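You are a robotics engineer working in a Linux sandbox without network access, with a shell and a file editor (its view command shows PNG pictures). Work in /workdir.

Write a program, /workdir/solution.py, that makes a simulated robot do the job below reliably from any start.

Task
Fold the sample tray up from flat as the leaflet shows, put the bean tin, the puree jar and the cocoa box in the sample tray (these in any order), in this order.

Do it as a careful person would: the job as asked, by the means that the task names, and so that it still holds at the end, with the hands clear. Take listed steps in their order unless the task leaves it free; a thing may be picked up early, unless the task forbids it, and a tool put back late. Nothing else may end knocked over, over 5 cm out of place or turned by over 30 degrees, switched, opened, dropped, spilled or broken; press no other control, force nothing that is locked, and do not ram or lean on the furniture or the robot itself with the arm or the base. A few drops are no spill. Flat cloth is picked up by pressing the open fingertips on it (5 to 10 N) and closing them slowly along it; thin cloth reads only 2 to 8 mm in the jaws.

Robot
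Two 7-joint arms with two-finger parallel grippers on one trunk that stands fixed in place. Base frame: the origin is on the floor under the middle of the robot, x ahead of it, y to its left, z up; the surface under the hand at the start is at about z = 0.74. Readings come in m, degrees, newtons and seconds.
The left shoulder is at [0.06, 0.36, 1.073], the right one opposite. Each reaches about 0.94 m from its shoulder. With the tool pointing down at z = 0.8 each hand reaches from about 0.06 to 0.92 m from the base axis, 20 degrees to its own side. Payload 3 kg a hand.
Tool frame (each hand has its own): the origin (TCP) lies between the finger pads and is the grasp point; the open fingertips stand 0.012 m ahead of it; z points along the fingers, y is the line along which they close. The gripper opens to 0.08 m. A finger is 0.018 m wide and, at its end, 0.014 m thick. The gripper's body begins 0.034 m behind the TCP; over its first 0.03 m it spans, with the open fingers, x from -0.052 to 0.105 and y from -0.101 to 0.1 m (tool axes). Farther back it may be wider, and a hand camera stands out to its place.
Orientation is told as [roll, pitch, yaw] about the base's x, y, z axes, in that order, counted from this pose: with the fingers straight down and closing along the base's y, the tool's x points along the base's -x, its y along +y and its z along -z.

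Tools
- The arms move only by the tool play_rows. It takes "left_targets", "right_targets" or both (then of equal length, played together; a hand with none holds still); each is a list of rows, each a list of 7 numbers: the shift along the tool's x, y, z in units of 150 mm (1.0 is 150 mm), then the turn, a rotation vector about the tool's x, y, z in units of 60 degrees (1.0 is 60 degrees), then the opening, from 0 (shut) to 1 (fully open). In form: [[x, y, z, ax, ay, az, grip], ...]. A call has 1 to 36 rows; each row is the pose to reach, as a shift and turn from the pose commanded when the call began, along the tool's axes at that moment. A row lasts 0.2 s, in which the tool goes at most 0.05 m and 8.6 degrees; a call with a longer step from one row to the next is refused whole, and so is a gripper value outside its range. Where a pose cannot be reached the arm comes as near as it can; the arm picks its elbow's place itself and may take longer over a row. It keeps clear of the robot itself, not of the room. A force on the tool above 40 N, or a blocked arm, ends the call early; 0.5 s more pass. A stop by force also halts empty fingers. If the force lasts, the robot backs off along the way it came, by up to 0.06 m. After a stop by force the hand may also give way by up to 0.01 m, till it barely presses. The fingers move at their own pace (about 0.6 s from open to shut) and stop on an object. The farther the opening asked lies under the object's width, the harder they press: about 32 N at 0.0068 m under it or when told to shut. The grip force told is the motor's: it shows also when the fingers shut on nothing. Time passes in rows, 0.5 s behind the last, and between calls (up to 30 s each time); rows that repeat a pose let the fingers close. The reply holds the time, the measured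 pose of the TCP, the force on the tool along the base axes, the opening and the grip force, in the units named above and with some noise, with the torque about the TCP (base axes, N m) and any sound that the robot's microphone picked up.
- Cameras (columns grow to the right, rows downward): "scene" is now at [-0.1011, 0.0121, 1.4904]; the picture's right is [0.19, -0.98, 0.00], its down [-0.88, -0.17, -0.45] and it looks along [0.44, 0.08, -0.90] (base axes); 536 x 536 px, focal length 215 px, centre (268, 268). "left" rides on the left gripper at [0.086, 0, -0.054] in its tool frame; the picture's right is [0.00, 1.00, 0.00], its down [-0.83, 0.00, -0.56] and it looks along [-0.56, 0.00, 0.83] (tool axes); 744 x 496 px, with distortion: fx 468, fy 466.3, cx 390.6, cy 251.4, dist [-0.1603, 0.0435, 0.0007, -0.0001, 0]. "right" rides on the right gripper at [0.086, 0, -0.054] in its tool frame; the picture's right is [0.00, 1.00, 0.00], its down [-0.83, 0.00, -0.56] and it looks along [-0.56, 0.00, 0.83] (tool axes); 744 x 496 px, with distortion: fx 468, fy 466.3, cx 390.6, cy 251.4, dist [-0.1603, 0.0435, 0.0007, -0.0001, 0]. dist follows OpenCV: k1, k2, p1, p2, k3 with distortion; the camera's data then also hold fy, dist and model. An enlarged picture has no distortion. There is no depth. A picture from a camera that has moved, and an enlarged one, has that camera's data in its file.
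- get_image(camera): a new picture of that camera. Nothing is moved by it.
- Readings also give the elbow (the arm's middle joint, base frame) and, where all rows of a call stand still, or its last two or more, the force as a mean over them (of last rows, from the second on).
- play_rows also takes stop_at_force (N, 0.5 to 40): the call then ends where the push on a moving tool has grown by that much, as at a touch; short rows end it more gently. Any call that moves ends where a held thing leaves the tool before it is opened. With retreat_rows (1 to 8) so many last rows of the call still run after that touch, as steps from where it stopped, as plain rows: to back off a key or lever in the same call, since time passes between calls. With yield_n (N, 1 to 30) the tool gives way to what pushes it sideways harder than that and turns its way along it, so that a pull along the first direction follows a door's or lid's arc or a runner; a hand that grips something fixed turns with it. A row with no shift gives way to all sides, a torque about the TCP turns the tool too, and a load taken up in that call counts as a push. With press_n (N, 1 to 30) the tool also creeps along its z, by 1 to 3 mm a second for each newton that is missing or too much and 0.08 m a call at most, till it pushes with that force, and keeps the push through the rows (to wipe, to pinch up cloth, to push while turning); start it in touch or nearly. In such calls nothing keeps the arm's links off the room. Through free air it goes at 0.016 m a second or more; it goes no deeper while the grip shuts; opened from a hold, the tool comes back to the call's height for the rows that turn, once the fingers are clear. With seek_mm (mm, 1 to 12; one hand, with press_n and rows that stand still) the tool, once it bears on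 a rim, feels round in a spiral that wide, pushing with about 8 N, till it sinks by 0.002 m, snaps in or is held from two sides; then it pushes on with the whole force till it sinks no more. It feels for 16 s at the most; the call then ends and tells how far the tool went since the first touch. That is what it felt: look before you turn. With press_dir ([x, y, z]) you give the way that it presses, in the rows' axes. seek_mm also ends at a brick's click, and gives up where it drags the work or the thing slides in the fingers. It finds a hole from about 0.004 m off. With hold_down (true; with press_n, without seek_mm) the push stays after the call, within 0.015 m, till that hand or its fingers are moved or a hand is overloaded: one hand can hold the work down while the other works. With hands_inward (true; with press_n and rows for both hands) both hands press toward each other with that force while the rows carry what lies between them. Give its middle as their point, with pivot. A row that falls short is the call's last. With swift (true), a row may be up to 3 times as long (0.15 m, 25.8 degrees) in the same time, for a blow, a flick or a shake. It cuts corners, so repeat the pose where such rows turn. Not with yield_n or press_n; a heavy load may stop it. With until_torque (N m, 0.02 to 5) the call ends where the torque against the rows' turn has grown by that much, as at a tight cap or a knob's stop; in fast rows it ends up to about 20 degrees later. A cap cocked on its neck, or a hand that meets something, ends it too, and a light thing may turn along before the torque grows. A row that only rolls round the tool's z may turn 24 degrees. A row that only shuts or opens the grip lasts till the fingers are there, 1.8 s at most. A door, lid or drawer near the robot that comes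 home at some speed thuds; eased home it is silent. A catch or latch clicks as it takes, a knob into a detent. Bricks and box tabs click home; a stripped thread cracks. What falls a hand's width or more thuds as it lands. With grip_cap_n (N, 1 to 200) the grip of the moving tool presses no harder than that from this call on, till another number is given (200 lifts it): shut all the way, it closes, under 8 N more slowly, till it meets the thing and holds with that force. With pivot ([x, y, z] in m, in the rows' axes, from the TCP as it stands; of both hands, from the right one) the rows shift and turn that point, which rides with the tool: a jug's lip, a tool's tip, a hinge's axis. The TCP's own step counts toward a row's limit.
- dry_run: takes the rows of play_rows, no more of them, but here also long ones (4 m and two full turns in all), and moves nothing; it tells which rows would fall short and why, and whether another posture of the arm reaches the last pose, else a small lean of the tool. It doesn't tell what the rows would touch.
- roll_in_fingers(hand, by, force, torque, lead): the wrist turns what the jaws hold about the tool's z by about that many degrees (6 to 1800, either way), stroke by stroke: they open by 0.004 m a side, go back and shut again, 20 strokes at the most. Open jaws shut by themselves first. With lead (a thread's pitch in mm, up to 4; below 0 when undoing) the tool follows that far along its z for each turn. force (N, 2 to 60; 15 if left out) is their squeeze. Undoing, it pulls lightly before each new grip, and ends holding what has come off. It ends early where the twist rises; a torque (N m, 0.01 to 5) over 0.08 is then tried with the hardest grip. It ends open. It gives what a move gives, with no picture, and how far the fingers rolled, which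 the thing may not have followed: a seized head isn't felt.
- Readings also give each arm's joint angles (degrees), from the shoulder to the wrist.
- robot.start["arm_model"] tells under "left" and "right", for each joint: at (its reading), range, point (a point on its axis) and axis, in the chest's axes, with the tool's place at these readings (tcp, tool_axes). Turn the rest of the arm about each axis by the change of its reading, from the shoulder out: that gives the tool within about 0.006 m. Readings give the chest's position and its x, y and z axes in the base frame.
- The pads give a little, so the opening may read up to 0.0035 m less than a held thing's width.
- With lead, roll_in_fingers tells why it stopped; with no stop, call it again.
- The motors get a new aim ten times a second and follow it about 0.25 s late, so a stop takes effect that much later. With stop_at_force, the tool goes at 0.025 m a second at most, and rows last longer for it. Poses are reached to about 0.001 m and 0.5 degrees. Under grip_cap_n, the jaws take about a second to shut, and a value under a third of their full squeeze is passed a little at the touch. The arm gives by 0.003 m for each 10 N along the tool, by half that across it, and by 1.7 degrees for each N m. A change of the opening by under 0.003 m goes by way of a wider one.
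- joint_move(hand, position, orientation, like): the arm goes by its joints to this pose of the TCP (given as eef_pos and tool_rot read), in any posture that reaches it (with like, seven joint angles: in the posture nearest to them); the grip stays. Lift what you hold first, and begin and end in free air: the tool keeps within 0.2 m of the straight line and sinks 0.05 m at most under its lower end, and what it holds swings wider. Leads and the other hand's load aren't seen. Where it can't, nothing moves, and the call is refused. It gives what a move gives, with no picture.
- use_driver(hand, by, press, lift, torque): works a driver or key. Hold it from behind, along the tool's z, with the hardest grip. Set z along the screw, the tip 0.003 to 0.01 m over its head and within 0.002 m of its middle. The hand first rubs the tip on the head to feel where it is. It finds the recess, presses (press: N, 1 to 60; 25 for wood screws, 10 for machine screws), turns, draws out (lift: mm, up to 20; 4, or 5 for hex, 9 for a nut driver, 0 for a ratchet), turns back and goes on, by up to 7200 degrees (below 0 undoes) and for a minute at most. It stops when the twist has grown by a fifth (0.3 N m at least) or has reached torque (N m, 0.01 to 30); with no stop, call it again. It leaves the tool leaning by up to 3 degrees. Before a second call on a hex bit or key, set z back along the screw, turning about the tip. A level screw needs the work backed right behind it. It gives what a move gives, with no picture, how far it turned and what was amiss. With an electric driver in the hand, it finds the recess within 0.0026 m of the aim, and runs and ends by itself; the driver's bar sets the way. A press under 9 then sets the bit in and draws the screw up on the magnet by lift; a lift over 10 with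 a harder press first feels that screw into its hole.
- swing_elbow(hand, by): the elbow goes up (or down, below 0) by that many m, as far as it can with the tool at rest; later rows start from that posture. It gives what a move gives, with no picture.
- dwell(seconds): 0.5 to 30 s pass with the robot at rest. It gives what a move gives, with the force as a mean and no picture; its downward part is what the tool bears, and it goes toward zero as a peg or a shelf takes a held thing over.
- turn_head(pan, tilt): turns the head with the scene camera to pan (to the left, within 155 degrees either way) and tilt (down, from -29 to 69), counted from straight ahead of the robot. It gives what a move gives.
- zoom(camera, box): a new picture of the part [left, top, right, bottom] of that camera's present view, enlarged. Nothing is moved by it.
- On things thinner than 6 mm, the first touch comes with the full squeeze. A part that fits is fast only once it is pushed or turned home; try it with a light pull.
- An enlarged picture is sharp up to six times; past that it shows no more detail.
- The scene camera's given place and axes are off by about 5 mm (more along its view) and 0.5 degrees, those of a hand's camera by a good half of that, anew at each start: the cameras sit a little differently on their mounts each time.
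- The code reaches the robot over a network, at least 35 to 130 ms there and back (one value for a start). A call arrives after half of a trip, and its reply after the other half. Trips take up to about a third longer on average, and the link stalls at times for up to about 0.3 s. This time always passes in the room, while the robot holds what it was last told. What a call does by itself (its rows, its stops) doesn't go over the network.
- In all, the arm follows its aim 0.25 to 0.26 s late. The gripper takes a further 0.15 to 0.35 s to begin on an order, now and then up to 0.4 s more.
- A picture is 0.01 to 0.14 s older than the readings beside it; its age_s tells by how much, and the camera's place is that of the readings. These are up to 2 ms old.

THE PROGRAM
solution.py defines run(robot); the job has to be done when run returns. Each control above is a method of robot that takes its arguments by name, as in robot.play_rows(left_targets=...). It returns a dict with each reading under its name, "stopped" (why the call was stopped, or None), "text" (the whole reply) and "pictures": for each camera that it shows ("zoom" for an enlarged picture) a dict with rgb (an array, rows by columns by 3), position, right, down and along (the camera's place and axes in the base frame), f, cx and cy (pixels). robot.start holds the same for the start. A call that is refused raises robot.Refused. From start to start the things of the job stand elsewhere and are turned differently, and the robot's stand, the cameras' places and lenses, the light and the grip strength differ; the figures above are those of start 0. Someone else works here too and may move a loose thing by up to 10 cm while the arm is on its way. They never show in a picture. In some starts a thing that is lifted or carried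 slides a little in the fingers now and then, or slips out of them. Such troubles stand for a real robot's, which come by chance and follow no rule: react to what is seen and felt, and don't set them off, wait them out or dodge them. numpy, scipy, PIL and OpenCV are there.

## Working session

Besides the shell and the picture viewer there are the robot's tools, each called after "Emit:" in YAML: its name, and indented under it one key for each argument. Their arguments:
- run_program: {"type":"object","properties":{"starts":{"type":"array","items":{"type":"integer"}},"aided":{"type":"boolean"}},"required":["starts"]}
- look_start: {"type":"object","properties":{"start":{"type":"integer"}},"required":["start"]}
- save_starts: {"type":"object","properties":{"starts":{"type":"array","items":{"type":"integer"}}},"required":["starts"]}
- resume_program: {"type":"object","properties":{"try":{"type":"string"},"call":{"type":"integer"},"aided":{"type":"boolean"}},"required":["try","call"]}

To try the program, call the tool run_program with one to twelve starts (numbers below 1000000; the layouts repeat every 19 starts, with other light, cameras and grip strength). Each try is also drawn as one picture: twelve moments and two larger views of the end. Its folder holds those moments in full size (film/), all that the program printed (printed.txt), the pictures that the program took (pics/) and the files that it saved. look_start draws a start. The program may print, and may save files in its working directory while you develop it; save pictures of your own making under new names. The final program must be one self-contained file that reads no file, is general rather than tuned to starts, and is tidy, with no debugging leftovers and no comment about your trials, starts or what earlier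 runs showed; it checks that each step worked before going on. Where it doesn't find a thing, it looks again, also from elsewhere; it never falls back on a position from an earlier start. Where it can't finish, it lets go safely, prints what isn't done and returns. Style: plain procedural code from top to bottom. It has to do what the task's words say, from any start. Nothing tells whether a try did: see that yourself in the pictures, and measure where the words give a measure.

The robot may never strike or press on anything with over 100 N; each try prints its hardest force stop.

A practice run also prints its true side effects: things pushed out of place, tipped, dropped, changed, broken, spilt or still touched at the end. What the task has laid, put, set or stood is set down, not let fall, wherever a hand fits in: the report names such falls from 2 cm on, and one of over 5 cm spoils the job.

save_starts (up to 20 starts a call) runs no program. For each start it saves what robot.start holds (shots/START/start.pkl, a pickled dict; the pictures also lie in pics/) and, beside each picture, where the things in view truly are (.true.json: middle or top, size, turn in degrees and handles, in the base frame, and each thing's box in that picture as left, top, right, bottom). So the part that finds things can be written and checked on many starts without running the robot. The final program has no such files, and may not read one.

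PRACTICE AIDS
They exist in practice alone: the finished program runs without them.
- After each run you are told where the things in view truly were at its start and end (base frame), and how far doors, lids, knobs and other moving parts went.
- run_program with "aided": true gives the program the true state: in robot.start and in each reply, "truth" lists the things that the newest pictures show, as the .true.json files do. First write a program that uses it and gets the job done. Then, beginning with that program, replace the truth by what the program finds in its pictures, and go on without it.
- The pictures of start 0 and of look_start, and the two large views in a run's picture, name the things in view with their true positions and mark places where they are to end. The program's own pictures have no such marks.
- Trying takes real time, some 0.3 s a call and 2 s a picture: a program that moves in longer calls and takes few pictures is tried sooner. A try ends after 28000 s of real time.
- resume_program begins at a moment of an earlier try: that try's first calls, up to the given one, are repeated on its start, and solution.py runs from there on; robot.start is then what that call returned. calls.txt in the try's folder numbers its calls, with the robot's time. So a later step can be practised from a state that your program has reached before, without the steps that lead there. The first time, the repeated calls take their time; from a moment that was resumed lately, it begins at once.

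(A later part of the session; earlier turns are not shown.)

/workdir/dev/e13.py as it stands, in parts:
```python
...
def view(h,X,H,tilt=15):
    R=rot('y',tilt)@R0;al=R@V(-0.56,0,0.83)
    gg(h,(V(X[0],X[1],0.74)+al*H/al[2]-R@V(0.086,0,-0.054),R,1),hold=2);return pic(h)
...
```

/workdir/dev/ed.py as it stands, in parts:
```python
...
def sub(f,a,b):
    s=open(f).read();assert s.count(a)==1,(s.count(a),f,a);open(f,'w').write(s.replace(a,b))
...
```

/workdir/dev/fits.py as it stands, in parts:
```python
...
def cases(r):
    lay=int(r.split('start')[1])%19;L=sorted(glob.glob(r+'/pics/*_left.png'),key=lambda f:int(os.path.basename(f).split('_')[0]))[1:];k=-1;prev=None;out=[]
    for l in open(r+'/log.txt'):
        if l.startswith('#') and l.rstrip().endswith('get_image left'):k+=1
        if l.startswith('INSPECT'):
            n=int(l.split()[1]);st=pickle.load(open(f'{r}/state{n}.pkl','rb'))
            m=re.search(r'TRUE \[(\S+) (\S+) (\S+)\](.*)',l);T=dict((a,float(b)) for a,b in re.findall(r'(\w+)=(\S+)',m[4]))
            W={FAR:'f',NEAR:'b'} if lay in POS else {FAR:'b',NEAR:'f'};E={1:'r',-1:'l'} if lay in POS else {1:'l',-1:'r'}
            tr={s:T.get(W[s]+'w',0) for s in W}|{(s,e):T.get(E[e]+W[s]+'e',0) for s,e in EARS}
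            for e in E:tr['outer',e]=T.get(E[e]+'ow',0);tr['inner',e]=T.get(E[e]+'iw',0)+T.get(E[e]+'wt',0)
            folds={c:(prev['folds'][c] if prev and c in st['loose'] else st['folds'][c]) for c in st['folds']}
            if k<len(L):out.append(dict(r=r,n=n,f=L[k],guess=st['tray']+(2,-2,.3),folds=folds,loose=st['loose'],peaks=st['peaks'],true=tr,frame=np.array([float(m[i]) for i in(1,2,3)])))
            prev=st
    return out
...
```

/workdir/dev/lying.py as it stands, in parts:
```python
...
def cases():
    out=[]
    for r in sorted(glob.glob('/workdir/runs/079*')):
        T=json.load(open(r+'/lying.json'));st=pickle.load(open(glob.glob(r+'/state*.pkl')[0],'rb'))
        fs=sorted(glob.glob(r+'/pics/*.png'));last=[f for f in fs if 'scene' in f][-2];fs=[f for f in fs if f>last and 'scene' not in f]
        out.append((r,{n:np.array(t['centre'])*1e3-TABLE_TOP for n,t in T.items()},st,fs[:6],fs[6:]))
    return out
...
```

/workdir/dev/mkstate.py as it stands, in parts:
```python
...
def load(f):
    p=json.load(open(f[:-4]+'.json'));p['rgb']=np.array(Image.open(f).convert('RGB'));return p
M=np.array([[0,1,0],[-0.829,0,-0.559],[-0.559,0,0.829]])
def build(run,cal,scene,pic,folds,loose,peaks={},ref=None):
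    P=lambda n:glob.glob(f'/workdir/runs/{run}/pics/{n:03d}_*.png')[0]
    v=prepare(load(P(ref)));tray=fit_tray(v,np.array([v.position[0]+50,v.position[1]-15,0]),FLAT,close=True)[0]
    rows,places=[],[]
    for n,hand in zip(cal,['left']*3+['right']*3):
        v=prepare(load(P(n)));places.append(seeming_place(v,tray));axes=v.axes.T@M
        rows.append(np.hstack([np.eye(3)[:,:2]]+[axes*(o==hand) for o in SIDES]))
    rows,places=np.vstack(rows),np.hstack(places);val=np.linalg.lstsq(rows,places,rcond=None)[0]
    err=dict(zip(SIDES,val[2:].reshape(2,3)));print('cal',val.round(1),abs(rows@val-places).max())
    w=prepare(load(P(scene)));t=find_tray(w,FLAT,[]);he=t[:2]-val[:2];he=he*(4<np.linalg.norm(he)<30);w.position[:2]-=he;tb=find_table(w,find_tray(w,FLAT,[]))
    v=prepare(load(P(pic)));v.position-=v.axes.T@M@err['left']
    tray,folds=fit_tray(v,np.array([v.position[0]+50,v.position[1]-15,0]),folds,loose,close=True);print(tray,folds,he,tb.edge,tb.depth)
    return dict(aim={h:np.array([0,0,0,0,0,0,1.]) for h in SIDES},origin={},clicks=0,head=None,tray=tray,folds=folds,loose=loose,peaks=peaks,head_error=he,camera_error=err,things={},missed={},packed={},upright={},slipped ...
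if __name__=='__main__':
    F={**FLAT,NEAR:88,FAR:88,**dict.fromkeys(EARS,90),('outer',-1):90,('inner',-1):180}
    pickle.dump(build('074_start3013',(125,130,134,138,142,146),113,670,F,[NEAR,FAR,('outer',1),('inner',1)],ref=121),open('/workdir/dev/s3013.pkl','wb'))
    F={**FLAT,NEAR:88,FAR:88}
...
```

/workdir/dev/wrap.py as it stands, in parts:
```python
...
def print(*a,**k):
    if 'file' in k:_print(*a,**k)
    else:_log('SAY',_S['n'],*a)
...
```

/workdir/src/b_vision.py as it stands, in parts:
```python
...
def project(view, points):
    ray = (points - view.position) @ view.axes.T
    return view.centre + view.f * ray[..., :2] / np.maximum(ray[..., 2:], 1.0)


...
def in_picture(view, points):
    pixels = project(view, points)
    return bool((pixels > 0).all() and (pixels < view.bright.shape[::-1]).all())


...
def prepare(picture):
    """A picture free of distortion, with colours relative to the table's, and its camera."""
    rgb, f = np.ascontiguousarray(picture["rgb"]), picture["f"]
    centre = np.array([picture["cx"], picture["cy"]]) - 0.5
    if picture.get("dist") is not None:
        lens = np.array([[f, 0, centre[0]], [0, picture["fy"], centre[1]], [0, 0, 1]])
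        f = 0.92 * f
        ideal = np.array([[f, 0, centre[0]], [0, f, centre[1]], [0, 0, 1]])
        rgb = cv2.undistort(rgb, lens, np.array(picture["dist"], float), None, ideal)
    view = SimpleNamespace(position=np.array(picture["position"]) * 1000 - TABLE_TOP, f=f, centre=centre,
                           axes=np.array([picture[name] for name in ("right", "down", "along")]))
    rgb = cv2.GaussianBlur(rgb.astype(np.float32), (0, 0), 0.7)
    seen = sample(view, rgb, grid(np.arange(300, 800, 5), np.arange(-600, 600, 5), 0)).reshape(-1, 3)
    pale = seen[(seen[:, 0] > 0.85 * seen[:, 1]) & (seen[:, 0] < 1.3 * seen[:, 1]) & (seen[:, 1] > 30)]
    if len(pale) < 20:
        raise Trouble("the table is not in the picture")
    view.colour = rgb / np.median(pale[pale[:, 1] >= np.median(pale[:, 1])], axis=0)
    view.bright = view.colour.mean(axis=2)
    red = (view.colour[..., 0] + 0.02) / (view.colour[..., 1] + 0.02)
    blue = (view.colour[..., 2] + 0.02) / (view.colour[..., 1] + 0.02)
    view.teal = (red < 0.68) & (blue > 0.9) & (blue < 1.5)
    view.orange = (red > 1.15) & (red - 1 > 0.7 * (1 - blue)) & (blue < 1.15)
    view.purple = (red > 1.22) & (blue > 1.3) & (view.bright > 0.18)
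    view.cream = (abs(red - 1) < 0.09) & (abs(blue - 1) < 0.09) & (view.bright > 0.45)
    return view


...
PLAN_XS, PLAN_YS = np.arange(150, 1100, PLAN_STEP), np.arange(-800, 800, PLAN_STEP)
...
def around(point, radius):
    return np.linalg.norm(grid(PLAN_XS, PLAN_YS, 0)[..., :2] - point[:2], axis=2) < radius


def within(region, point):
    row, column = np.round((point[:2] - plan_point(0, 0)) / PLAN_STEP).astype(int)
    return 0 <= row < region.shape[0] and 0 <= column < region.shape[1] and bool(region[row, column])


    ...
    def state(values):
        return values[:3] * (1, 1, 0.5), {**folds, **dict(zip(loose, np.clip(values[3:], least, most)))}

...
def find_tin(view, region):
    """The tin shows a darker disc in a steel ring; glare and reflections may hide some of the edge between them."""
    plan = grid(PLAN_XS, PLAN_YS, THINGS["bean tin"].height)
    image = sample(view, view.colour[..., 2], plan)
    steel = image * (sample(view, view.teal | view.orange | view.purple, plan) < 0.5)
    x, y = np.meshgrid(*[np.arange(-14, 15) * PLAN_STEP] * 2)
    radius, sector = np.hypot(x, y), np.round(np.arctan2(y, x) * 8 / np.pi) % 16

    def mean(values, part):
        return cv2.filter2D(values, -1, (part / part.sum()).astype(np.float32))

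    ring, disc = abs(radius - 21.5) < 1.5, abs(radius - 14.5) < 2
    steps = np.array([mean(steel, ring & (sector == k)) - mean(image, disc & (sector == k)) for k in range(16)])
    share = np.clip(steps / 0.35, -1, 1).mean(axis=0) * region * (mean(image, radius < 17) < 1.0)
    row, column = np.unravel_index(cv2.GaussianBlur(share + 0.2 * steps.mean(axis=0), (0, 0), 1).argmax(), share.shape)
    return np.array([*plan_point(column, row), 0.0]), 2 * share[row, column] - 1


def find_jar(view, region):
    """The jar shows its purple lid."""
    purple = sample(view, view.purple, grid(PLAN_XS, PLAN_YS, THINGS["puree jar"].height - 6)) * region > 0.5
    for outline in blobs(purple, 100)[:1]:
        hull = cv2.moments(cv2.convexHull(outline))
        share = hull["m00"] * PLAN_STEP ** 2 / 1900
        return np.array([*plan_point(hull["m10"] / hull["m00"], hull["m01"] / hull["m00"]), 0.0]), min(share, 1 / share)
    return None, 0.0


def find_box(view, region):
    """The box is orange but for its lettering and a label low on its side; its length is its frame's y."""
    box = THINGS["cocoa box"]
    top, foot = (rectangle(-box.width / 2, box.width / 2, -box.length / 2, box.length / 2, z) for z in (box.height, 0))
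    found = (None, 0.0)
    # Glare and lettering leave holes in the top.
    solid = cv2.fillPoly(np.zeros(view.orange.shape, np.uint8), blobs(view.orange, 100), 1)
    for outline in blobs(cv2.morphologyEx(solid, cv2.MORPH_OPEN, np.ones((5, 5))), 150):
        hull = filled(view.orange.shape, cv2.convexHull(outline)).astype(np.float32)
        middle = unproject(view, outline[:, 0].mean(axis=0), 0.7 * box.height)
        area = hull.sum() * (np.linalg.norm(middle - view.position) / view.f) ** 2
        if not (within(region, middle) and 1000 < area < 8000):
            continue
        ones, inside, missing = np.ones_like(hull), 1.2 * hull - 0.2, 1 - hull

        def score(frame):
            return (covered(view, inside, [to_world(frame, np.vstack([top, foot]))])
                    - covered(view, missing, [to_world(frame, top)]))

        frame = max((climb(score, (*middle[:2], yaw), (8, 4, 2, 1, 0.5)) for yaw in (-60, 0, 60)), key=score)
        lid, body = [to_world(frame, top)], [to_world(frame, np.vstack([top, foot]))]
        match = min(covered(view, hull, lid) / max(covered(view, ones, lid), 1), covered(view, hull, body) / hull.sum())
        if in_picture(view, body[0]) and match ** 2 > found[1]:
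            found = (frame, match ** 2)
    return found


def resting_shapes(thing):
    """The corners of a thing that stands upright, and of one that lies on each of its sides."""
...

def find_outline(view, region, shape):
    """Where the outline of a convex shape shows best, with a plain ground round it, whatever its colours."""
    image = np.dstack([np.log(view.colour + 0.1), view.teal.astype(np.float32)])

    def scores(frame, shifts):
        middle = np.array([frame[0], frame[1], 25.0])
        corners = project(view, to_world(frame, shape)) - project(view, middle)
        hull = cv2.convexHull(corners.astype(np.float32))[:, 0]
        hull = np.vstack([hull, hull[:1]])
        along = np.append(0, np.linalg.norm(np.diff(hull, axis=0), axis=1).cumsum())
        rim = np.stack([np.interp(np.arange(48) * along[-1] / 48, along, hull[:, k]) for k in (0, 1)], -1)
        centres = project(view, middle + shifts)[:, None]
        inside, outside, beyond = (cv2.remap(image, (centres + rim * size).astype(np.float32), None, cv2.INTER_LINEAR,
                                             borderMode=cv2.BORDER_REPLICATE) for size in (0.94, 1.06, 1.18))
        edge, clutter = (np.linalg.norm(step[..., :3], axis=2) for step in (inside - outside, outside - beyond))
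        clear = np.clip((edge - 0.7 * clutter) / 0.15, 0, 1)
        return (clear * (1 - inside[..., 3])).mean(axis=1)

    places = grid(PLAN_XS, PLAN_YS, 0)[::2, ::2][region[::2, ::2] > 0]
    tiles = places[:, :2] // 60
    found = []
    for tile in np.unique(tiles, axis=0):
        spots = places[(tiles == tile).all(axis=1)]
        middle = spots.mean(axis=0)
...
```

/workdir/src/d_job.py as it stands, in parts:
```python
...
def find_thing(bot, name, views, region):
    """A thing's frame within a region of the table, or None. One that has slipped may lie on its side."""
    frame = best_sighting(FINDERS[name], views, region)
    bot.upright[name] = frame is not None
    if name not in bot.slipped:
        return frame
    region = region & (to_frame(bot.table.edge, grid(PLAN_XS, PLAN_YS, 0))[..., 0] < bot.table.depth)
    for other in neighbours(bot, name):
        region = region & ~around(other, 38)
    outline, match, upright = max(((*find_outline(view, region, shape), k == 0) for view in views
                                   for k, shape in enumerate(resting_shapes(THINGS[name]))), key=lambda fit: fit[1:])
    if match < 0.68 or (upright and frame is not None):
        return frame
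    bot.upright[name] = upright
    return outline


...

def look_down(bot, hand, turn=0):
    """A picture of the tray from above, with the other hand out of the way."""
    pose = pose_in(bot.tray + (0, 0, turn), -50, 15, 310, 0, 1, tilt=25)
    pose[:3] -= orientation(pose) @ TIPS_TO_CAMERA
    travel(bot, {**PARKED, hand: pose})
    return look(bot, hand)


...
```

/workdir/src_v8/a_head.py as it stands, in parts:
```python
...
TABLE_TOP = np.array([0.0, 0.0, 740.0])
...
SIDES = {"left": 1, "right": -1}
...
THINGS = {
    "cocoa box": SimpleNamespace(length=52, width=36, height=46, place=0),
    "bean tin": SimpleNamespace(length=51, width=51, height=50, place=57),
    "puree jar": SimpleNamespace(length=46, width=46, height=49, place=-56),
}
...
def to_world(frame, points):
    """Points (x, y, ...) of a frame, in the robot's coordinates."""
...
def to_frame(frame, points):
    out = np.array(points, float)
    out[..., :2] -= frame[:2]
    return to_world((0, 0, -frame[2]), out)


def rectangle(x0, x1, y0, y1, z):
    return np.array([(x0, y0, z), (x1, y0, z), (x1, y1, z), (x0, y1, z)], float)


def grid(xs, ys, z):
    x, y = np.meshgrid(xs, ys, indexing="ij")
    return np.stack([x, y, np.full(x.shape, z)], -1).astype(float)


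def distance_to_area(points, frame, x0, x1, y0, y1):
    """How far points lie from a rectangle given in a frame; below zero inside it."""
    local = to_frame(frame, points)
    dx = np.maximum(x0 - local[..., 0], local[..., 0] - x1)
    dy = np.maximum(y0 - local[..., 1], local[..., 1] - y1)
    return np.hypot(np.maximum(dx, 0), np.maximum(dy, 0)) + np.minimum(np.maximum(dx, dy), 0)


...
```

View /tmp/a.png

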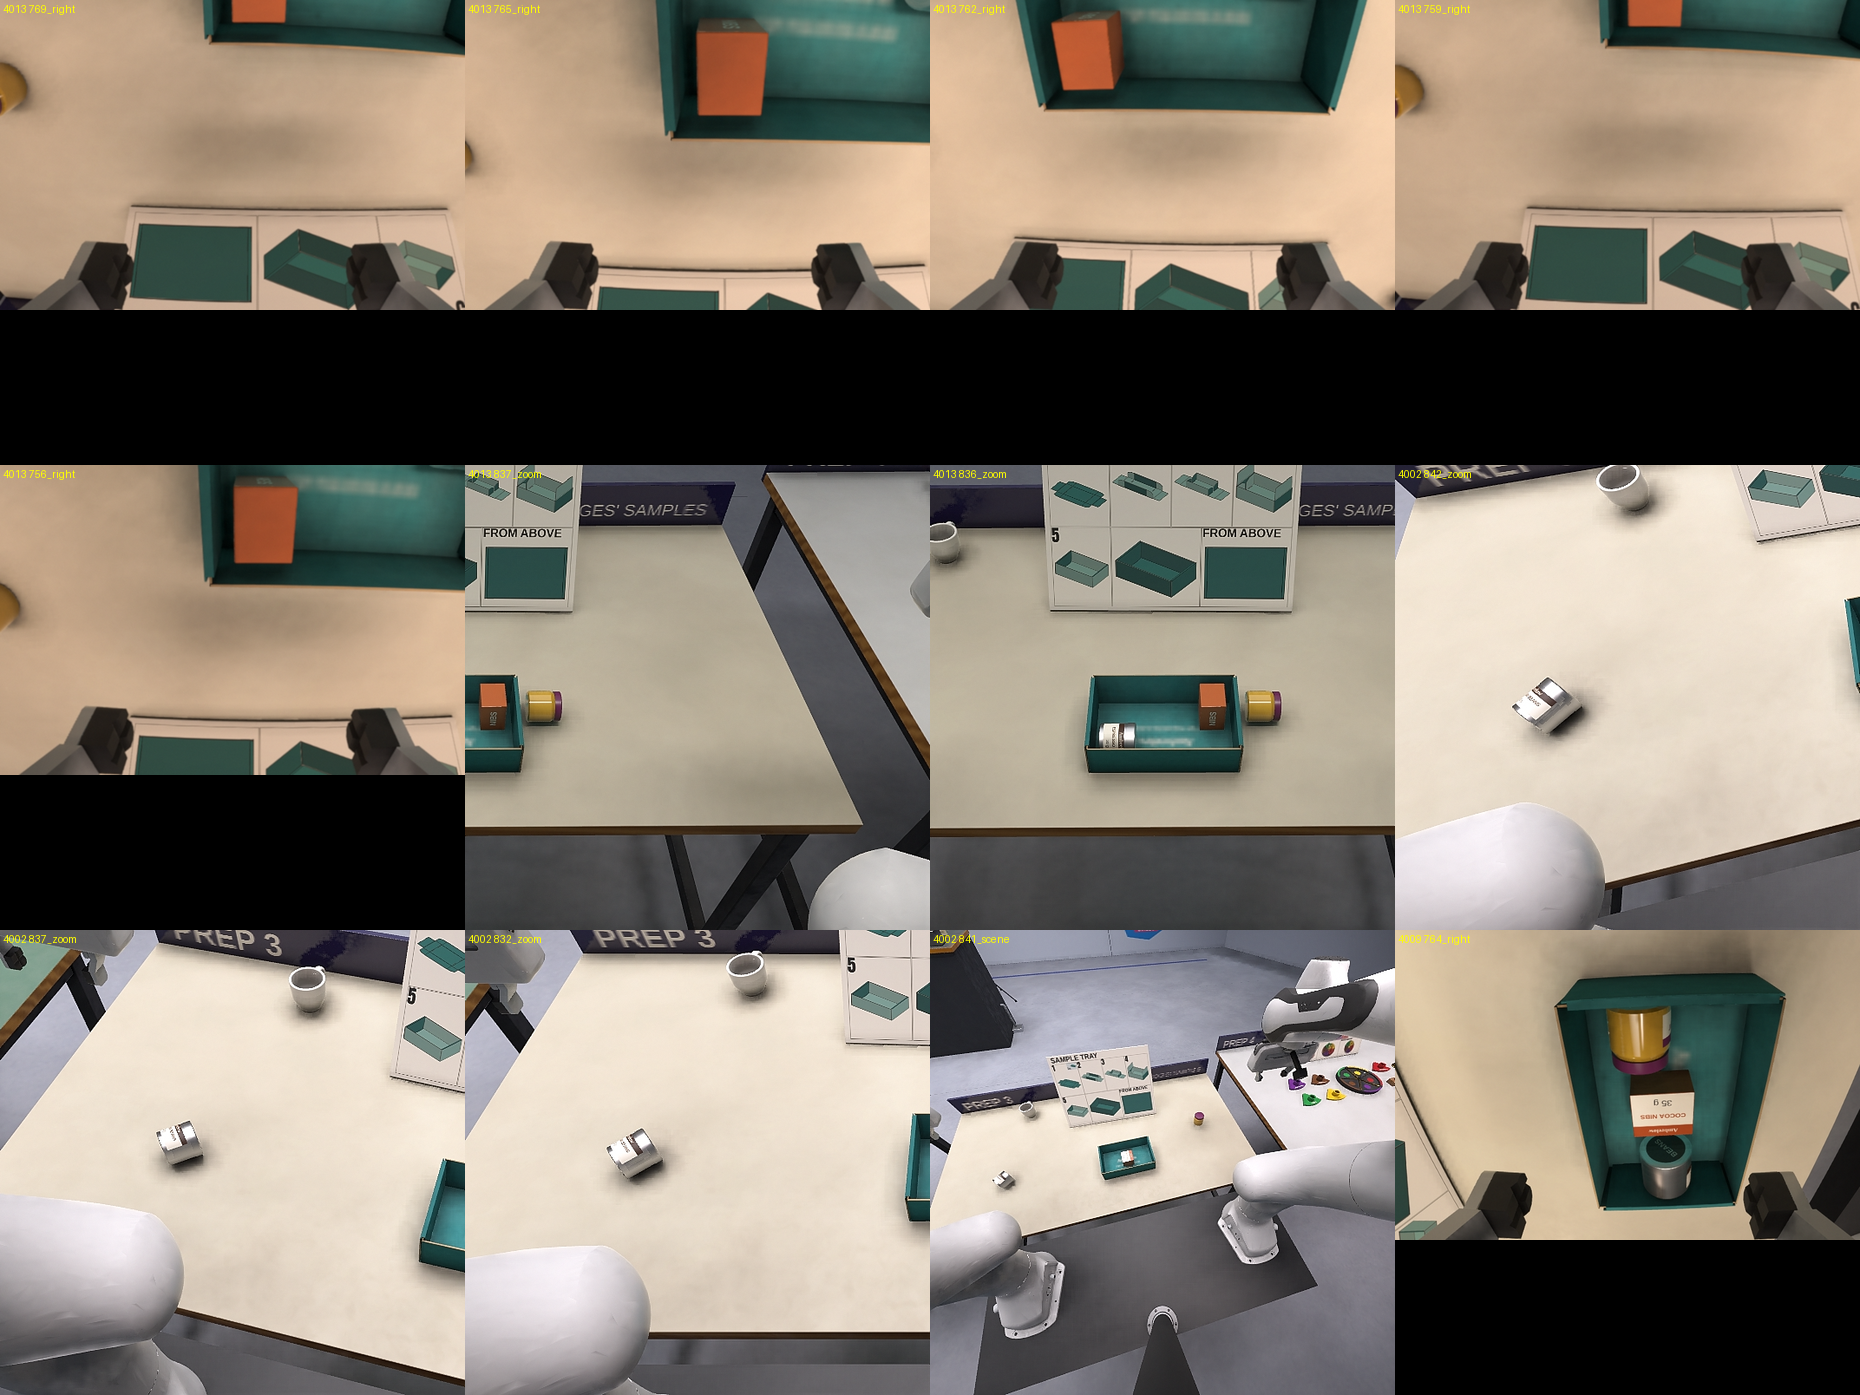

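```bash
cd /workdir; nproc; cat > dev/set80.py <<'E'
import sys,re,os;sys.path.insert(0,'/workdir/dev')
from mkstate import *
NAMES={'box':'cocoa box','tin':'bean tin','jar':'puree jar'}
def cases(pat='080*'):
    out=[]
    for r in sorted(glob.glob('/workdir/runs/'+pat)):
        pics=[f for f in sorted(glob.glob(r+'/pics/*.png')) if not os.path.basename(f).startswith('000')]
        st=pickle.load(open(max(glob.glob(r+'/state*.pkl'),key=lambda f:int(re.findall(r'state(\d+)',f)[0])),'rb'))
        k=0;seen=[];tray=None;keys=set()
        L=open(r+'/log.txt').read().split('\n')
        n=sum(1 for l in L if l.startswith('#') and re.search(r' (get_image|zoom|turn_head)',l))
        assert n==len(pics),(r,n,len(pics))
        for l in L:
            if l.startswith('#') and re.search(r' (get_image|zoom|turn_head)',l): seen.append(pics[k]);k+=1;who=l.split()[1]
            if l.startswith(('INSPECT','SURVEY')): tray=np.array(re.search(r'\[(.*?)\]',l).group(1).split(),float)
            if l.startswith('FIND'):
                w=l.split();p=np.array(re.search(r'true \[(.*?)\]',l).group(1).split(),float);p=to_world(tray,p)
                fs=seen[-int(w[2]):];pos=np.array(json.load(open(fs[0][:-4]+'.json'))['position']+json.load(open(fs[0][:-4]+'.json'))['along'])
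                key=(w[3],tuple(np.round(p[:2]/12)),tuple(np.round(pos*25)))
                if key in keys: continue
                keys.add(key);out.append(dict(run=r[-4:],call=int(w[1]),name=NAMES[w[3]],p=p,tilt=float(w[-1]),fs=fs,tray=tray,st=st,who=who.split('<')[0],old='NONE' not in l))
    for r in sorted(glob.glob('/workdir/runs/079*')) if pat=='080*' else ():
        T=json.load(open(r+'/lying.json'));st=pickle.load(open(glob.glob(r+'/state*.pkl')[0],'rb'))
        fs=sorted(glob.glob(r+'/pics/*.png'));last=[f for f in fs if 'scene' in f][-2];fs=[f for f in fs if f>last and 'scene' not in f]
        for k,(n,t) in enumerate(T.items()):
            for f,who in((fs[:3],'survey'),([fs[6+2*k]],'grasp'),([fs[7+2*k]],'grasp')):
                out.append(dict(run='L'+r[-3:],call=k,name=n,p=np.array(t['centre'])*1e3-TABLE_TOP,tilt=t['tilt'],fs=f,tray=st['tray'],st=st,who=who,old=True))
    return out
def views(c,prepare=prepare):
    vs=[]
    for f in c['fs']:
        v=prepare(load(f));h=f[:-4].split('_')[-1]
        if h in SIDES:v.position-=v.axes.T@M@c['st']['camera_error'][h]
        else:v.position[:2]-=c['st']['head_error']
        vs.append(v)
    return vs
def region(c):
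    t=c['st']['table'];top=np.unpackbits(t['top'])[:len(PLAN_XS)*len(PLAN_YS)].reshape(len(PLAN_XS),-1)>0
    top&=to_frame(t['edge'],grid(PLAN_XS,PLAN_YS,0))[...,0]<t['depth']
    if c['who']=='inspect' or c['who']=='look_down':return top&(distance_to_area(grid(PLAN_XS,PLAN_YS,0),c['tray'],-60,60,-96,96)<0)
    if c['who']=='grasp':return top&around(c['p'],160)
    return top
def crop(v,c,half=55,n=110):
    p=project(v,c);s=half*v.f/np.linalg.norm(c-v.position);img=np.clip(v.colour*190,0,255).astype(np.uint8)
    return cv2.warpAffine(img,np.array([[2*s/n,0,p[0]-s],[0,2*s/n,p[1]-s]]),(n,n),flags=cv2.WARP_INVERSE_MAP|cv2.INTER_LINEAR)
if __name__=='__main__':
    C=cases();import collections;print(len(C),collections.Counter((c['name'],c['who']) for c in C))
    ims=[]
    for i,c in enumerate(C):
        v=min(views(c),key=lambda v:np.linalg.norm(project(v,c['p'])-np.array(v.bright.shape[::-1])/2));im=crop(v,c['p']).copy()
        cv2.putText(im,f"{i}{c['name'].split()[1][0]}"+('' if c['old'] else ' X'),(2,12),0,0.42,(255,0,0),1);ims.append(im)
    ims+=[ims[0]*0]*(-len(ims)%17)
    Image.fromarray(np.vstack([np.hstack(ims[k:k+17]) for k in range(0,len(ims),17)])).save('/tmp/a.png')
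E
python3 dev/set80.py
```

```text
2Traceback (most recent call last):
  File "/workdir/dev/set80.py", line 47, in <module>
    C=cases();import collections;print(len(C),collections.Counter((c['name'],c['who']) for c in C))
  File "/workdir/dev/set80.py", line 12, in cases
    assert n==len(pics),(r,n,len(pics))
           ^^^^^^^^^^^^
AssertionError: ('/workdir/runs/080_start4002', 275, 248)
```

View /tmp/a.png

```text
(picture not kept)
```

```bash
cd /workdir; for r in runs/080*; do echo $r $(grep -c -E '^#.* (get_image|zoom)' $r/log.txt) $(grep -c -E '^#.* turn_head' $r/log.txt) $(ls $r/pics/*.png | grep -v /000 | wc -l); done; ls runs/080_start4005/pics/*.png | head -14 | xargs -n1 basename | tr '\n' ' '; grep -E '^#.* (get_image|zoom|turn_head)' runs/080_start4005/log.txt | head -12
```

```text
runs/080_start4002 248 27 248
runs/080_start4003 112 1 112
runs/080_start4005 200 4 200
runs/080_start4008 236 27 236
runs/080_start4009 154 1 154
runs/080_start4011 127 1 127
runs/080_start4012 221 22 221
runs/080_start4013 214 2 214
000_left.png 000_right.png 000_scene.png 005_scene.png 006_zoom.png 007_zoom.png 008_zoom.png 009_scene.png 010_zoom.png 011_zoom.png 012_zoom.png 016_right.png 029_scene.png 030_zoom.png #3 survey<get_bearings turn_head 
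#4 survey<get_bearings get_image scene
#5 survey<get_bearings zoom scene
#6 survey<get_bearings zoom scene
#7 survey<get_bearings zoom scene
#8 survey<make_room get_image scene
#9 survey<make_room zoom scene
#10 survey<make_room zoom scene
#11 survey<make_room zoom scene
#14 grasp<put_aside get_image right
#24 survey<make_room get_image scene
#25 survey<make_room zoom scene
```

```bash
cd /workdir; sed -i 's/(get_image|zoom|turn_head)/(get_image|zoom)/g' dev/set80.py; python3 dev/set80.py
```

```text
204 Counter({('puree jar', 'grasp'): 43, ('bean tin', 'grasp'): 39, ('cocoa box', 'grasp'): 27, ('cocoa box', 'look_down'): 20, ('bean tin', 'survey'): 19, ('puree jar', 'look_down'): 17, ('bean tin', 'look_down'): 16, ('cocoa box', 'survey'): 13, ('puree jar', 'survey'): 10})
```

View /tmp/a.png

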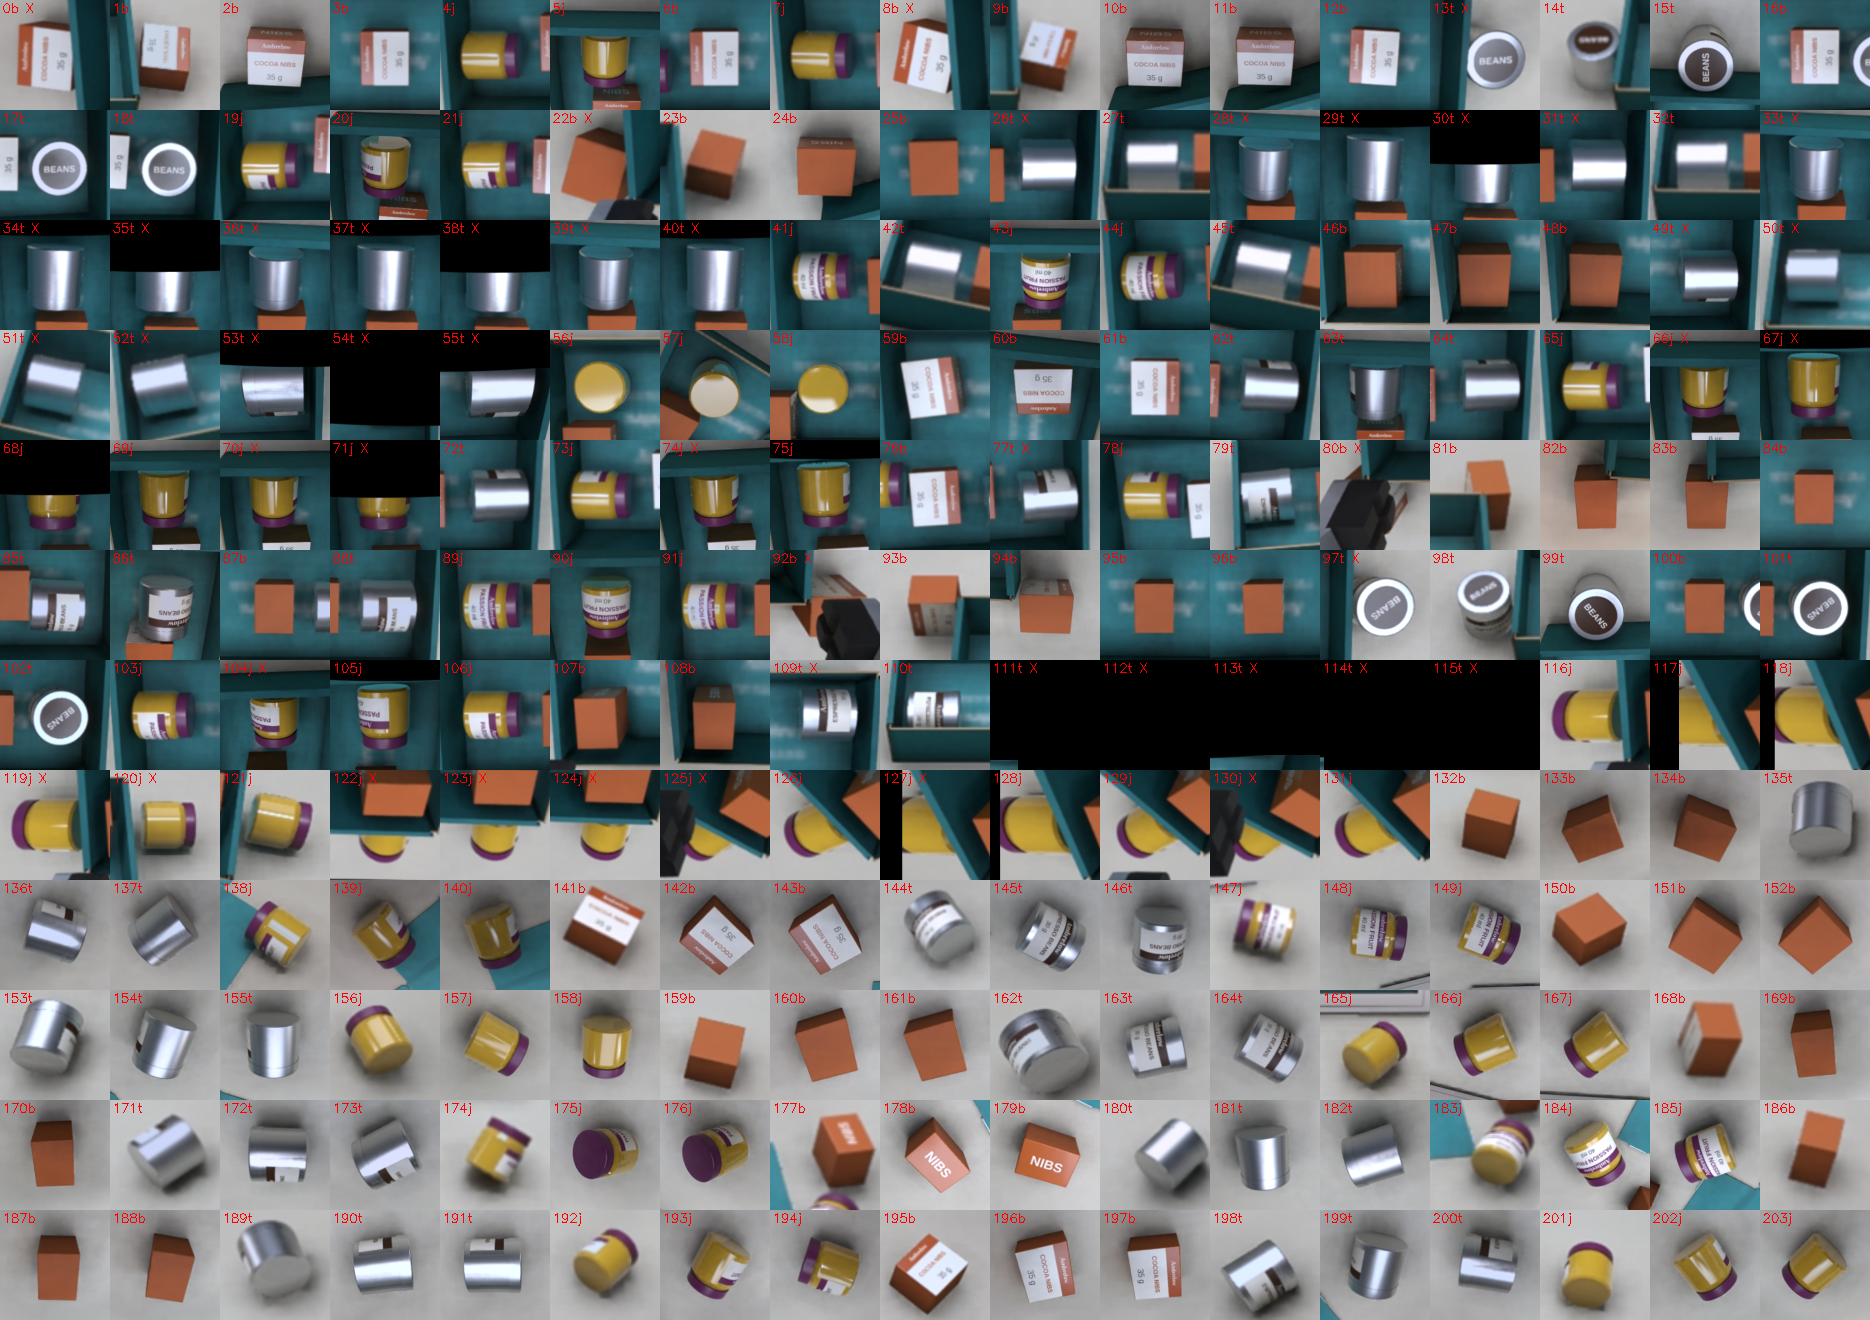

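```bash
cd /workdir; grep -n -A22 'GRASP.* tin' runs/080_start4002/log.txt | tail -42 | cut -c1-210; cat dev/ed.py
```

```text
682:GRASP 602 tin [362 552 0] e1,0 left yaw 0.0 gap 50.6
683-#603 carry<move_thing l [-40.1 475.8 97.2] F [-0.0 -0.6 0.4] g21.1 stopped in row 10 (left hand): the held thing left the tool; the commanded pose is now the measured one t1204 j-36,-20
684-#604 carry<carry l [-49.9 553.2 97.7] F [0.5 -0.6 -0.7] g0.0 t1206 j-42,-20
685-RAISE move_thing the bean tin has slipped from the fingers
686-SAY 604 Trying to put the bean tin in the tray: the bean tin has slipped from the fingers.
687-#605 travel<look_down l [-0.1 13.7 214.9] F [-0.1 0.6 0.4] g79.9 r [-11.4 -520.1 320.0] F [0.0 0.3 0.4] g80.1 t1210 j2,-20
688-#606 travel<look_down l [0.2 13.8 215.0] F [0.7 1.0 -0.1] g79.9 r [-11.4 -520.5 319.9] F [0.2 -0.1 -0.7] g80.1 t1211 j2,-20
689-#607 look_down<inspect get_image left
690-INSPECT 607 [412.4 -1.1 0.0] [86 89] TRUE [412 -1 0.0] bw=88 fw=88 lbe=90 lfe=90 liw=92 low=90 lwt=87 rbe=90 rfe=90 riw=92 row=90 rwt=87
691-FIND 607 1 box [414 -4 1] e1,-1,-89 TILT90 lie true [1.0 -2.0 20.0] 90
692-#608 travel<park l [-11.7 522.4 320.4] F [0.5 -0.5 0.4] g79.9 t1216 j-31,-20
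693-#609 travel<park swing_elbow left [-12.6 -31.0 -11.9 148.3 -6.6 62.4 -19.7] None
694-#610 travel<park l [-12.9 522.2 320.0] F [-0.3 0.2 -0.2] g79.9 t1220 j-12,-20
695-#611 survey<take_stock get_image scene
696-#612 survey<take_stock zoom scene
697-#613 survey<take_stock zoom scene
698-#614 survey<take_stock zoom scene
699-#615 survey<take_stock turn_head 
700-#616 survey<take_stock get_image scene
701-#617 survey<take_stock zoom scene
702-#618 survey<take_stock zoom scene
703-#619 survey<take_stock zoom scene
704-#620 survey<take_stock turn_head 
import re
A,B,C,D=['/workdir/src/'+n+'.py' for n in('a_head','b_vision','c_motion','d_job')]
def sub(f,a,b):
    s=open(f).read();assert s.count(a)==1,(s.count(a),f,a);open(f,'w').write(s.replace(a,b))
def fn(f,name,new):
    s=open(f).read();m=re.search(r'^def %s\(.*?(?=^def |^# -----|^[A-Z_]+ = |\Z)'%name,s,re.S|re.M);assert m,name
    open(f,'w').write(s[:m.start()]+(new.strip('\n')+'\n\n\n' if new else '')+s[m.end():])
```

```bash
cd /workdir; cp -r src src_v9; cat > dev/col80.py <<'E'
import sys;sys.path.insert(0,'/workdir/dev')
from set80 import *
from multiprocessing import Pool
def one(ic):
    i,c=ic;v=min(views(c),key=lambda v:np.linalg.norm(project(v,c['p'])-np.array(v.bright.shape[::-1])/2))
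    if not in_picture(v,c['p']):return None
    red=(v.colour[...,0]+.02)/(v.colour[...,1]+.02);blue=(v.colour[...,2]+.02)/(v.colour[...,1]+.02)
    p=project(v,c['p']);r=21*v.f/np.linalg.norm(c['p']-v.position);m=cv2.circle(np.zeros(red.shape,np.uint8),tuple(p.astype(int).tolist()),int(r),1,-1)>0
    yel=(blue<0.6)&(red>0.95)&~v.orange
    return i,c['name'].split()[1],[x[m].mean() for x in(v.orange,v.orange&(v.colour[...,0]>0.5),v.orange&(v.colour[...,0]-v.colour[...,1]>0.18),yel,v.purple,yel|v.purple,v.teal)]
if __name__=='__main__':
    R=[r for r in Pool(2).map(one,list(enumerate(cases()))) if r]
    for n in NAMES:
        A=np.array([r[2] for r in R if r[1]==n]);I=np.array([r[0] for r in R if r[1]==n])
        for k,w in enumerate('orange bright-or diff-or yellow purple jar teal'.split()):
            o=np.argsort(A[:,k]);print(n,w,'low',[(I[j].item(),round(A[j,k].item(),2)) for j in o[:5]],'med %.2f'%np.median(A[:,k]),'high',[(I[j].item(),round(A[j,k].item(),2)) for j in o[-5:]])
E
python3 dev/col80.py | tr -d ' ' | sed 's/low/ low /;s/med/ med /;s/high/ high /'
```

```text
boxorange low [(80,0.0),(8,0.03),(0,0.04),(142,0.07),(143,0.08)] med 0.93 high [(134,1.0),(161,1.0),(160,1.0),(159,1.0),(152,1.0)]
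boxbright-or low [(80,0.0),(8,0.03),(0,0.04),(60,0.05),(142,0.07)] med 0.71 high [(160,1.0),(47,1.0),(48,1.0),(25,1.0),(46,1.0)]
boxdiff-or low [(80,0.0),(0,0.0),(8,0.01),(60,0.03),(10,0.04)] med 0.80 high [(151,1.0),(161,1.0),(160,1.0),(159,1.0),(152,1.0)]
boxyel low low[(0,0.0),(1,0.0),(2,0.0),(3,0.0),(6,0.0)] med 0.00 high [(187,0.0),(188,0.0),(195,0.0),(196,0.0),(197,0.0)]
boxpurple low [(0,0.0),(1,0.0),(2,0.0),(3,0.0),(6,0.0)] med 0.00 high [(187,0.0),(188,0.0),(195,0.0),(196,0.0),(197,0.0)]
boxjar low [(0,0.0),(1,0.0),(2,0.0),(3,0.0),(6,0.0)] med 0.00 high [(187,0.0),(188,0.0),(195,0.0),(196,0.0),(197,0.0)]
boxteal low [(1,0.0),(2,0.0),(3,0.0),(6,0.0),(10,0.0)] med 0.00 high [(0,0.02),(92,0.02),(80,0.05),(8,0.08),(81,0.24)]
tinorange low [(13,0.0),(17,0.0),(26,0.0),(18,0.0),(27,0.0)] med 0.00 high [(77,0.07),(15,0.07),(86,0.08),(14,0.24),(99,0.48)]
tinbright-or low [(13,0.0),(15,0.0),(17,0.0),(18,0.0),(27,0.0)] med 0.00 high [(191,0.0),(200,0.0),(88,0.0),(14,0.0),(86,0.0)]
tindiff-or low [(13,0.0),(14,0.0),(15,0.0),(17,0.0),(18,0.0)] med 0.00 high [(190,0.0),(191,0.0),(198,0.0),(199,0.0),(200,0.0)]
tinyel low low[(13,0.0),(14,0.0),(15,0.0),(17,0.0),(18,0.0)] med 0.00 high [(190,0.0),(191,0.0),(198,0.0),(199,0.0),(200,0.0)]
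tinpurple low [(13,0.0),(14,0.0),(15,0.0),(17,0.0),(18,0.0)] med 0.00 high [(190,0.0),(191,0.0),(198,0.0),(199,0.0),(200,0.0)]
tinjar low [(13,0.0),(14,0.0),(15,0.0),(17,0.0),(18,0.0)] med 0.00 high [(190,0.0),(191,0.0),(198,0.0),(199,0.0),(200,0.0)]
tinteal low [(17,0.0),(15,0.0),(27,0.0),(18,0.0),(35,0.0)] med 0.00 high [(28,0.09),(36,0.1),(52,0.16),(51,0.16),(50,0.17)]
jarorange low [(5,0.0),(58,0.0),(57,0.0),(56,0.0),(116,0.0)] med 0.01 high [(130,0.08),(44,0.09),(125,0.09),(147,0.12),(122,0.25)]
jarbright-or low [(5,0.0),(58,0.0),(57,0.0),(68,0.0),(66,0.0)] med 0.01 high [(44,0.07),(125,0.07),(91,0.07),(147,0.08),(122,0.22)]
jardiff-or low [(5,0.0),(58,0.0),(67,0.0),(68,0.0),(66,0.0)] med 0.00 high [(89,0.03),(91,0.05),(130,0.06),(125,0.07),(122,0.22)]
jaryel low low[(147,0.1),(57,0.12),(43,0.13),(149,0.15),(90,0.15)] med 0.55 high [(118,0.82),(69,0.82),(58,0.84),(119,0.93),(116,0.94)]
jarpurple low [(5,0.0),(58,0.0),(57,0.0),(67,0.0),(68,0.0)] med 0.01 high [(41,0.24),(91,0.25),(44,0.27),(176,0.58),(175,0.67)]
jarjar low [(147,0.12),(57,0.12),(122,0.17),(43,0.22),(90,0.22)] med 0.64 high [(201,0.86),(176,0.87),(175,0.88),(119,0.93),(116,0.94)]
jarteal low [(4,0.0),(7,0.0),(19,0.0),(20,0.0),(41,0.0)] med 0.00 high [(124,0.42),(123,0.46),(122,0.51),(130,0.6),(125,0.6)]
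```

```bash
cd /workdir; cat > /tmp/e.py <<'E'
exec(open('/workdir/dev/ed.py').read())
sub(B,"""    view.purple = (red""","""    view.yellow = (red > 0.95) & (blue < 0.6) & ~view.orange
    view.purple = (red""")
sub(B,'''def find_outline(view, region, shape):
    """Where the outline of a convex shape shows best, with a plain ground round it, whatever its colours."""
    image = np.dstack([np.log(view.colour + 0.1), view.teal.astype(np.float32)])
''','''def find_outline(view, region, name, shape):
    """Where the outline of a thing in a convex shape shows best, with a plain ground round it and its colours in it."""
    image = np.log(view.colour + 0.1)
    tints = np.dstack([view.teal, view.yellow | view.purple, view.orange & (view.colour[..., 0] > 0.5)]).astype("f")
''')
sub(B,'''        centres = project(view, middle + shifts)[:, None]
        inside, outside, beyond = (cv2.remap(image, (centres + rim * size).astype(np.float32), None, cv2.INTER_LINEAR,
                                             borderMode=cv2.BORDER_REPLICATE) for size in (0.94, 1.06, 1.18))
        edge, clutter = (np.linalg.norm(step[..., :3], axis=2) for step in (inside - outside, outside - beyond))
        clear = np.clip((edge - 0.7 * clutter) / 0.15, 0, 1)
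        return (clear * (1 - inside[..., 3])).mean(axis=1)
''','''        centres = project(view, middle + shifts)[:, None]

        def ring(values, size):
            pixels = (centres + rim * size).astype(np.float32)
            return cv2.remap(values, pixels, None, cv2.INTER_LINEAR, borderMode=cv2.BORDER_REPLICATE)

        inside, outside, beyond = (ring(image, size) for size in (0.94, 1.06, 1.18))
        edge, clutter = (np.linalg.norm(step, axis=2) for step in (inside - outside, outside - beyond))
        card, jar, box = ring(tints, np.tile([[0.3], [0.6], [0.85]], (16, 1))).mean(axis=1).T
        kind = np.select([jar > 0.08, box > 0.05], ["puree jar", "cocoa box"], "bean tin")
        return np.clip((edge - 0.7 * clutter) / 0.15, 0, 1).mean(axis=1) * (1 - card ** 2) * (kind == name)
''')
sub(D,"find_outline(view, region, shape), k == 0)","find_outline(view, region, name, shape), k == 0)")
E
python3 /tmp/e.py; cat > dev/ev80.py <<'E'
import sys,time;sys.path.insert(0,'/workdir/dev')
from set80 import *
from multiprocessing import Pool
def one(ic):
    i,c=ic;vs=views(c);rg=region(c);n=c['name'];S=resting_shapes(THINGS[n]);t=time.time()
    vis=any(in_picture(v,c['p']+rectangle(-25,25,-25,25,0)) for v in vs) and within(rg,c['p'])
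    f,m,k=max(((*find_outline(v,rg,n,s),k) for v in vs for k,s in enumerate(S)),key=lambda f:f[1]);t=time.time()-t
    g,fp=max((find_outline(v,rg&~around(c['p'],55),n,s) for v in vs for s in S),key=lambda f:f[1])
    e=-1 if f is None else np.linalg.norm(f[:2]-c['p'][:2])
    return dict(i=i,n=n.split()[1],who=c['who'],vis=vis,m=m,k=k,e=e,fp=fp,g=g,tilt=c['tilt'],t=t)
if __name__=='__main__':
    R=Pool(2).map(one,list(enumerate(cases())),chunksize=4);pickle.dump(R,open('/tmp/ev80.pkl','wb'))
    for n in NAMES:
        for who in('survey','look_down','grasp'):
            Q=[r for r in R if r['n']==n and r['who']==who];V=sorted((r for r in Q if r['vis']),key=lambda r:r['m']*(r['e']<14))
            print(n,who,len(V),'t%.1f'%max(r['t'] for r in Q),'| low',' '.join('%d:%.0f(e%.0f)'%(r['i'],100*r['m'],r['e']) for r in V[:7]),'| fp',' '.join('%d:%.0f'%(r['i'],100*r['fp']) for r in sorted(Q,key=lambda r:-r['fp'])[:7]),'| wrong shape',[r['i'] for r in V if n!='box' and (r['k']==0)!=(abs(r['tilt']-90)>45)])
E
time python3 dev/ev80.py
```

```text
box survey 13 t3.4 | low 159:100(e18) 177:100(e19) 186:100(e15) 81:76(e6) 168:93(e12) 9:97(e8) 23:97(e3) | fp 141:67 132:59 177:54 186:50 159:43 168:38 81:34 | wrong shape []
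box look_down 15 t0.4 | low 59:100(e1) 3:100(e1) 6:100(e1) 12:100(e1) 16:100(e2) 25:100(e2) 46:100(e2) | fp 0:0 3:0 6:0 8:0 12:0 16:0 22:0 | wrong shape []
box grasp 27 t0.5 | low 108:88(e1) 143:90(e5) 94:91(e2) 83:91(e1) 60:94(e2) 82:96(e1) 133:100(e4) | fp 60:43 108:42 134:40 133:36 82:33 48:33 47:30 | wrong shape []
tin survey 19 t4.0 | low 153:87(e14) 180:89(e16) 198:92(e24) 189:73(e8) 110:74(e11) 162:78(e4) 14:81(e1) | fp 42:94 79:82 45:82 144:70 198:70 171:68 189:67 | wrong shape []
tin look_down 14 t0.2 | low 49:83(e1) 62:86(e2) 77:88(e4) 109:90(e6) 64:92(e6) 17:93(e1) 72:93(e5) | fp 72:82 77:75 64:74 13:73 62:71 17:56 102:44 | wrong shape []
tin grasp 28 t0.5 | low 15:98(e118) 172:73(e1) 39:73(e11) 146:74(e12) 155:74(e4) 200:76(e3) 36:76(e11) | fp 15:98 86:64 29:62 40:61 34:58 99:58 37:57 | wrong shape [15, 37]
jar survey 10 t2.4 | low 183:86(e18) 201:95(e16) 138:81(e4) 174:85(e6) 121:85(e10) 147:90(e12) 120:91(e2) | fp 183:54 201:52 174:49 147:42 121:34 156:28 120:0 | wrong shape [174]
jar look_down 15 t0.2 | low 4:86(e6) 21:90(e3) 78:90(e2) 58:91(e1) 19:92(e3) 41:93(e1) 91:93(e2) | fp 4:0 7:0 19:0 21:0 41:0 44:0 56:0 | wrong shape []
jar grasp 37 t0.3 | low 5:86(e55) 43:94(e16) 66:77(e53) 70:76(e55) 74:78(e53) 122:67(e49) 125:64(e57) | fp 5:88 20:87 74:78 66:77 70:76 104:72 43:69 | wrong shape [175, 185]
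real	2m30.634s
user	4m50.681s
sys	0m7.644s
```

```bash
cd /workdir; cat > dev/show80.py <<'E'
import sys;sys.path.insert(0,'/workdir/dev')
from set80 import *
C=cases();ims=[]
for a in sys.argv[1:]:
    c=C[int(a.rstrip('f'))];vs=views(c);rg=region(c);n=c['name']
    if a.endswith('f'):rg=rg&~around(c['p'],55)
    f,m,v,s=max(((*find_outline(v,rg,n,s),v,s) for v in vs for s in resting_shapes(THINGS[n])),key=lambda f:f[1])
    img=np.clip(v.colour*190,0,255).astype(np.uint8).copy();cv2.polylines(img,[cv2.convexHull(project(v,to_world(f,s)).astype(np.int32))],True,(255,0,0),1)
    p=project(v,np.array([*f[:2],25]));h=110*v.f/np.linalg.norm(np.array([*f[:2],25])-v.position)
    im=cv2.warpAffine(img,np.array([[2*h/300,0,p[0]-h],[0,2*h/300,p[1]-h]]),(300,300),flags=cv2.WARP_INVERSE_MAP|cv2.INTER_LINEAR)
    cv2.putText(im,f'{a} {n} {m:.2f}',(2,14),0,0.5,(255,255,0),1);ims.append(im)
ims+=[ims[0]*0]*(-len(ims)%5)
Image.fromarray(np.vstack([np.hstack(ims[k:k+5]) for k in range(0,len(ims),5)])).save('/tmp/a.png')
E
python3 dev/show80.py 5 66 42f 79f 144f 198f 72f 13f 86f 141f
```

```text
(no output)
```

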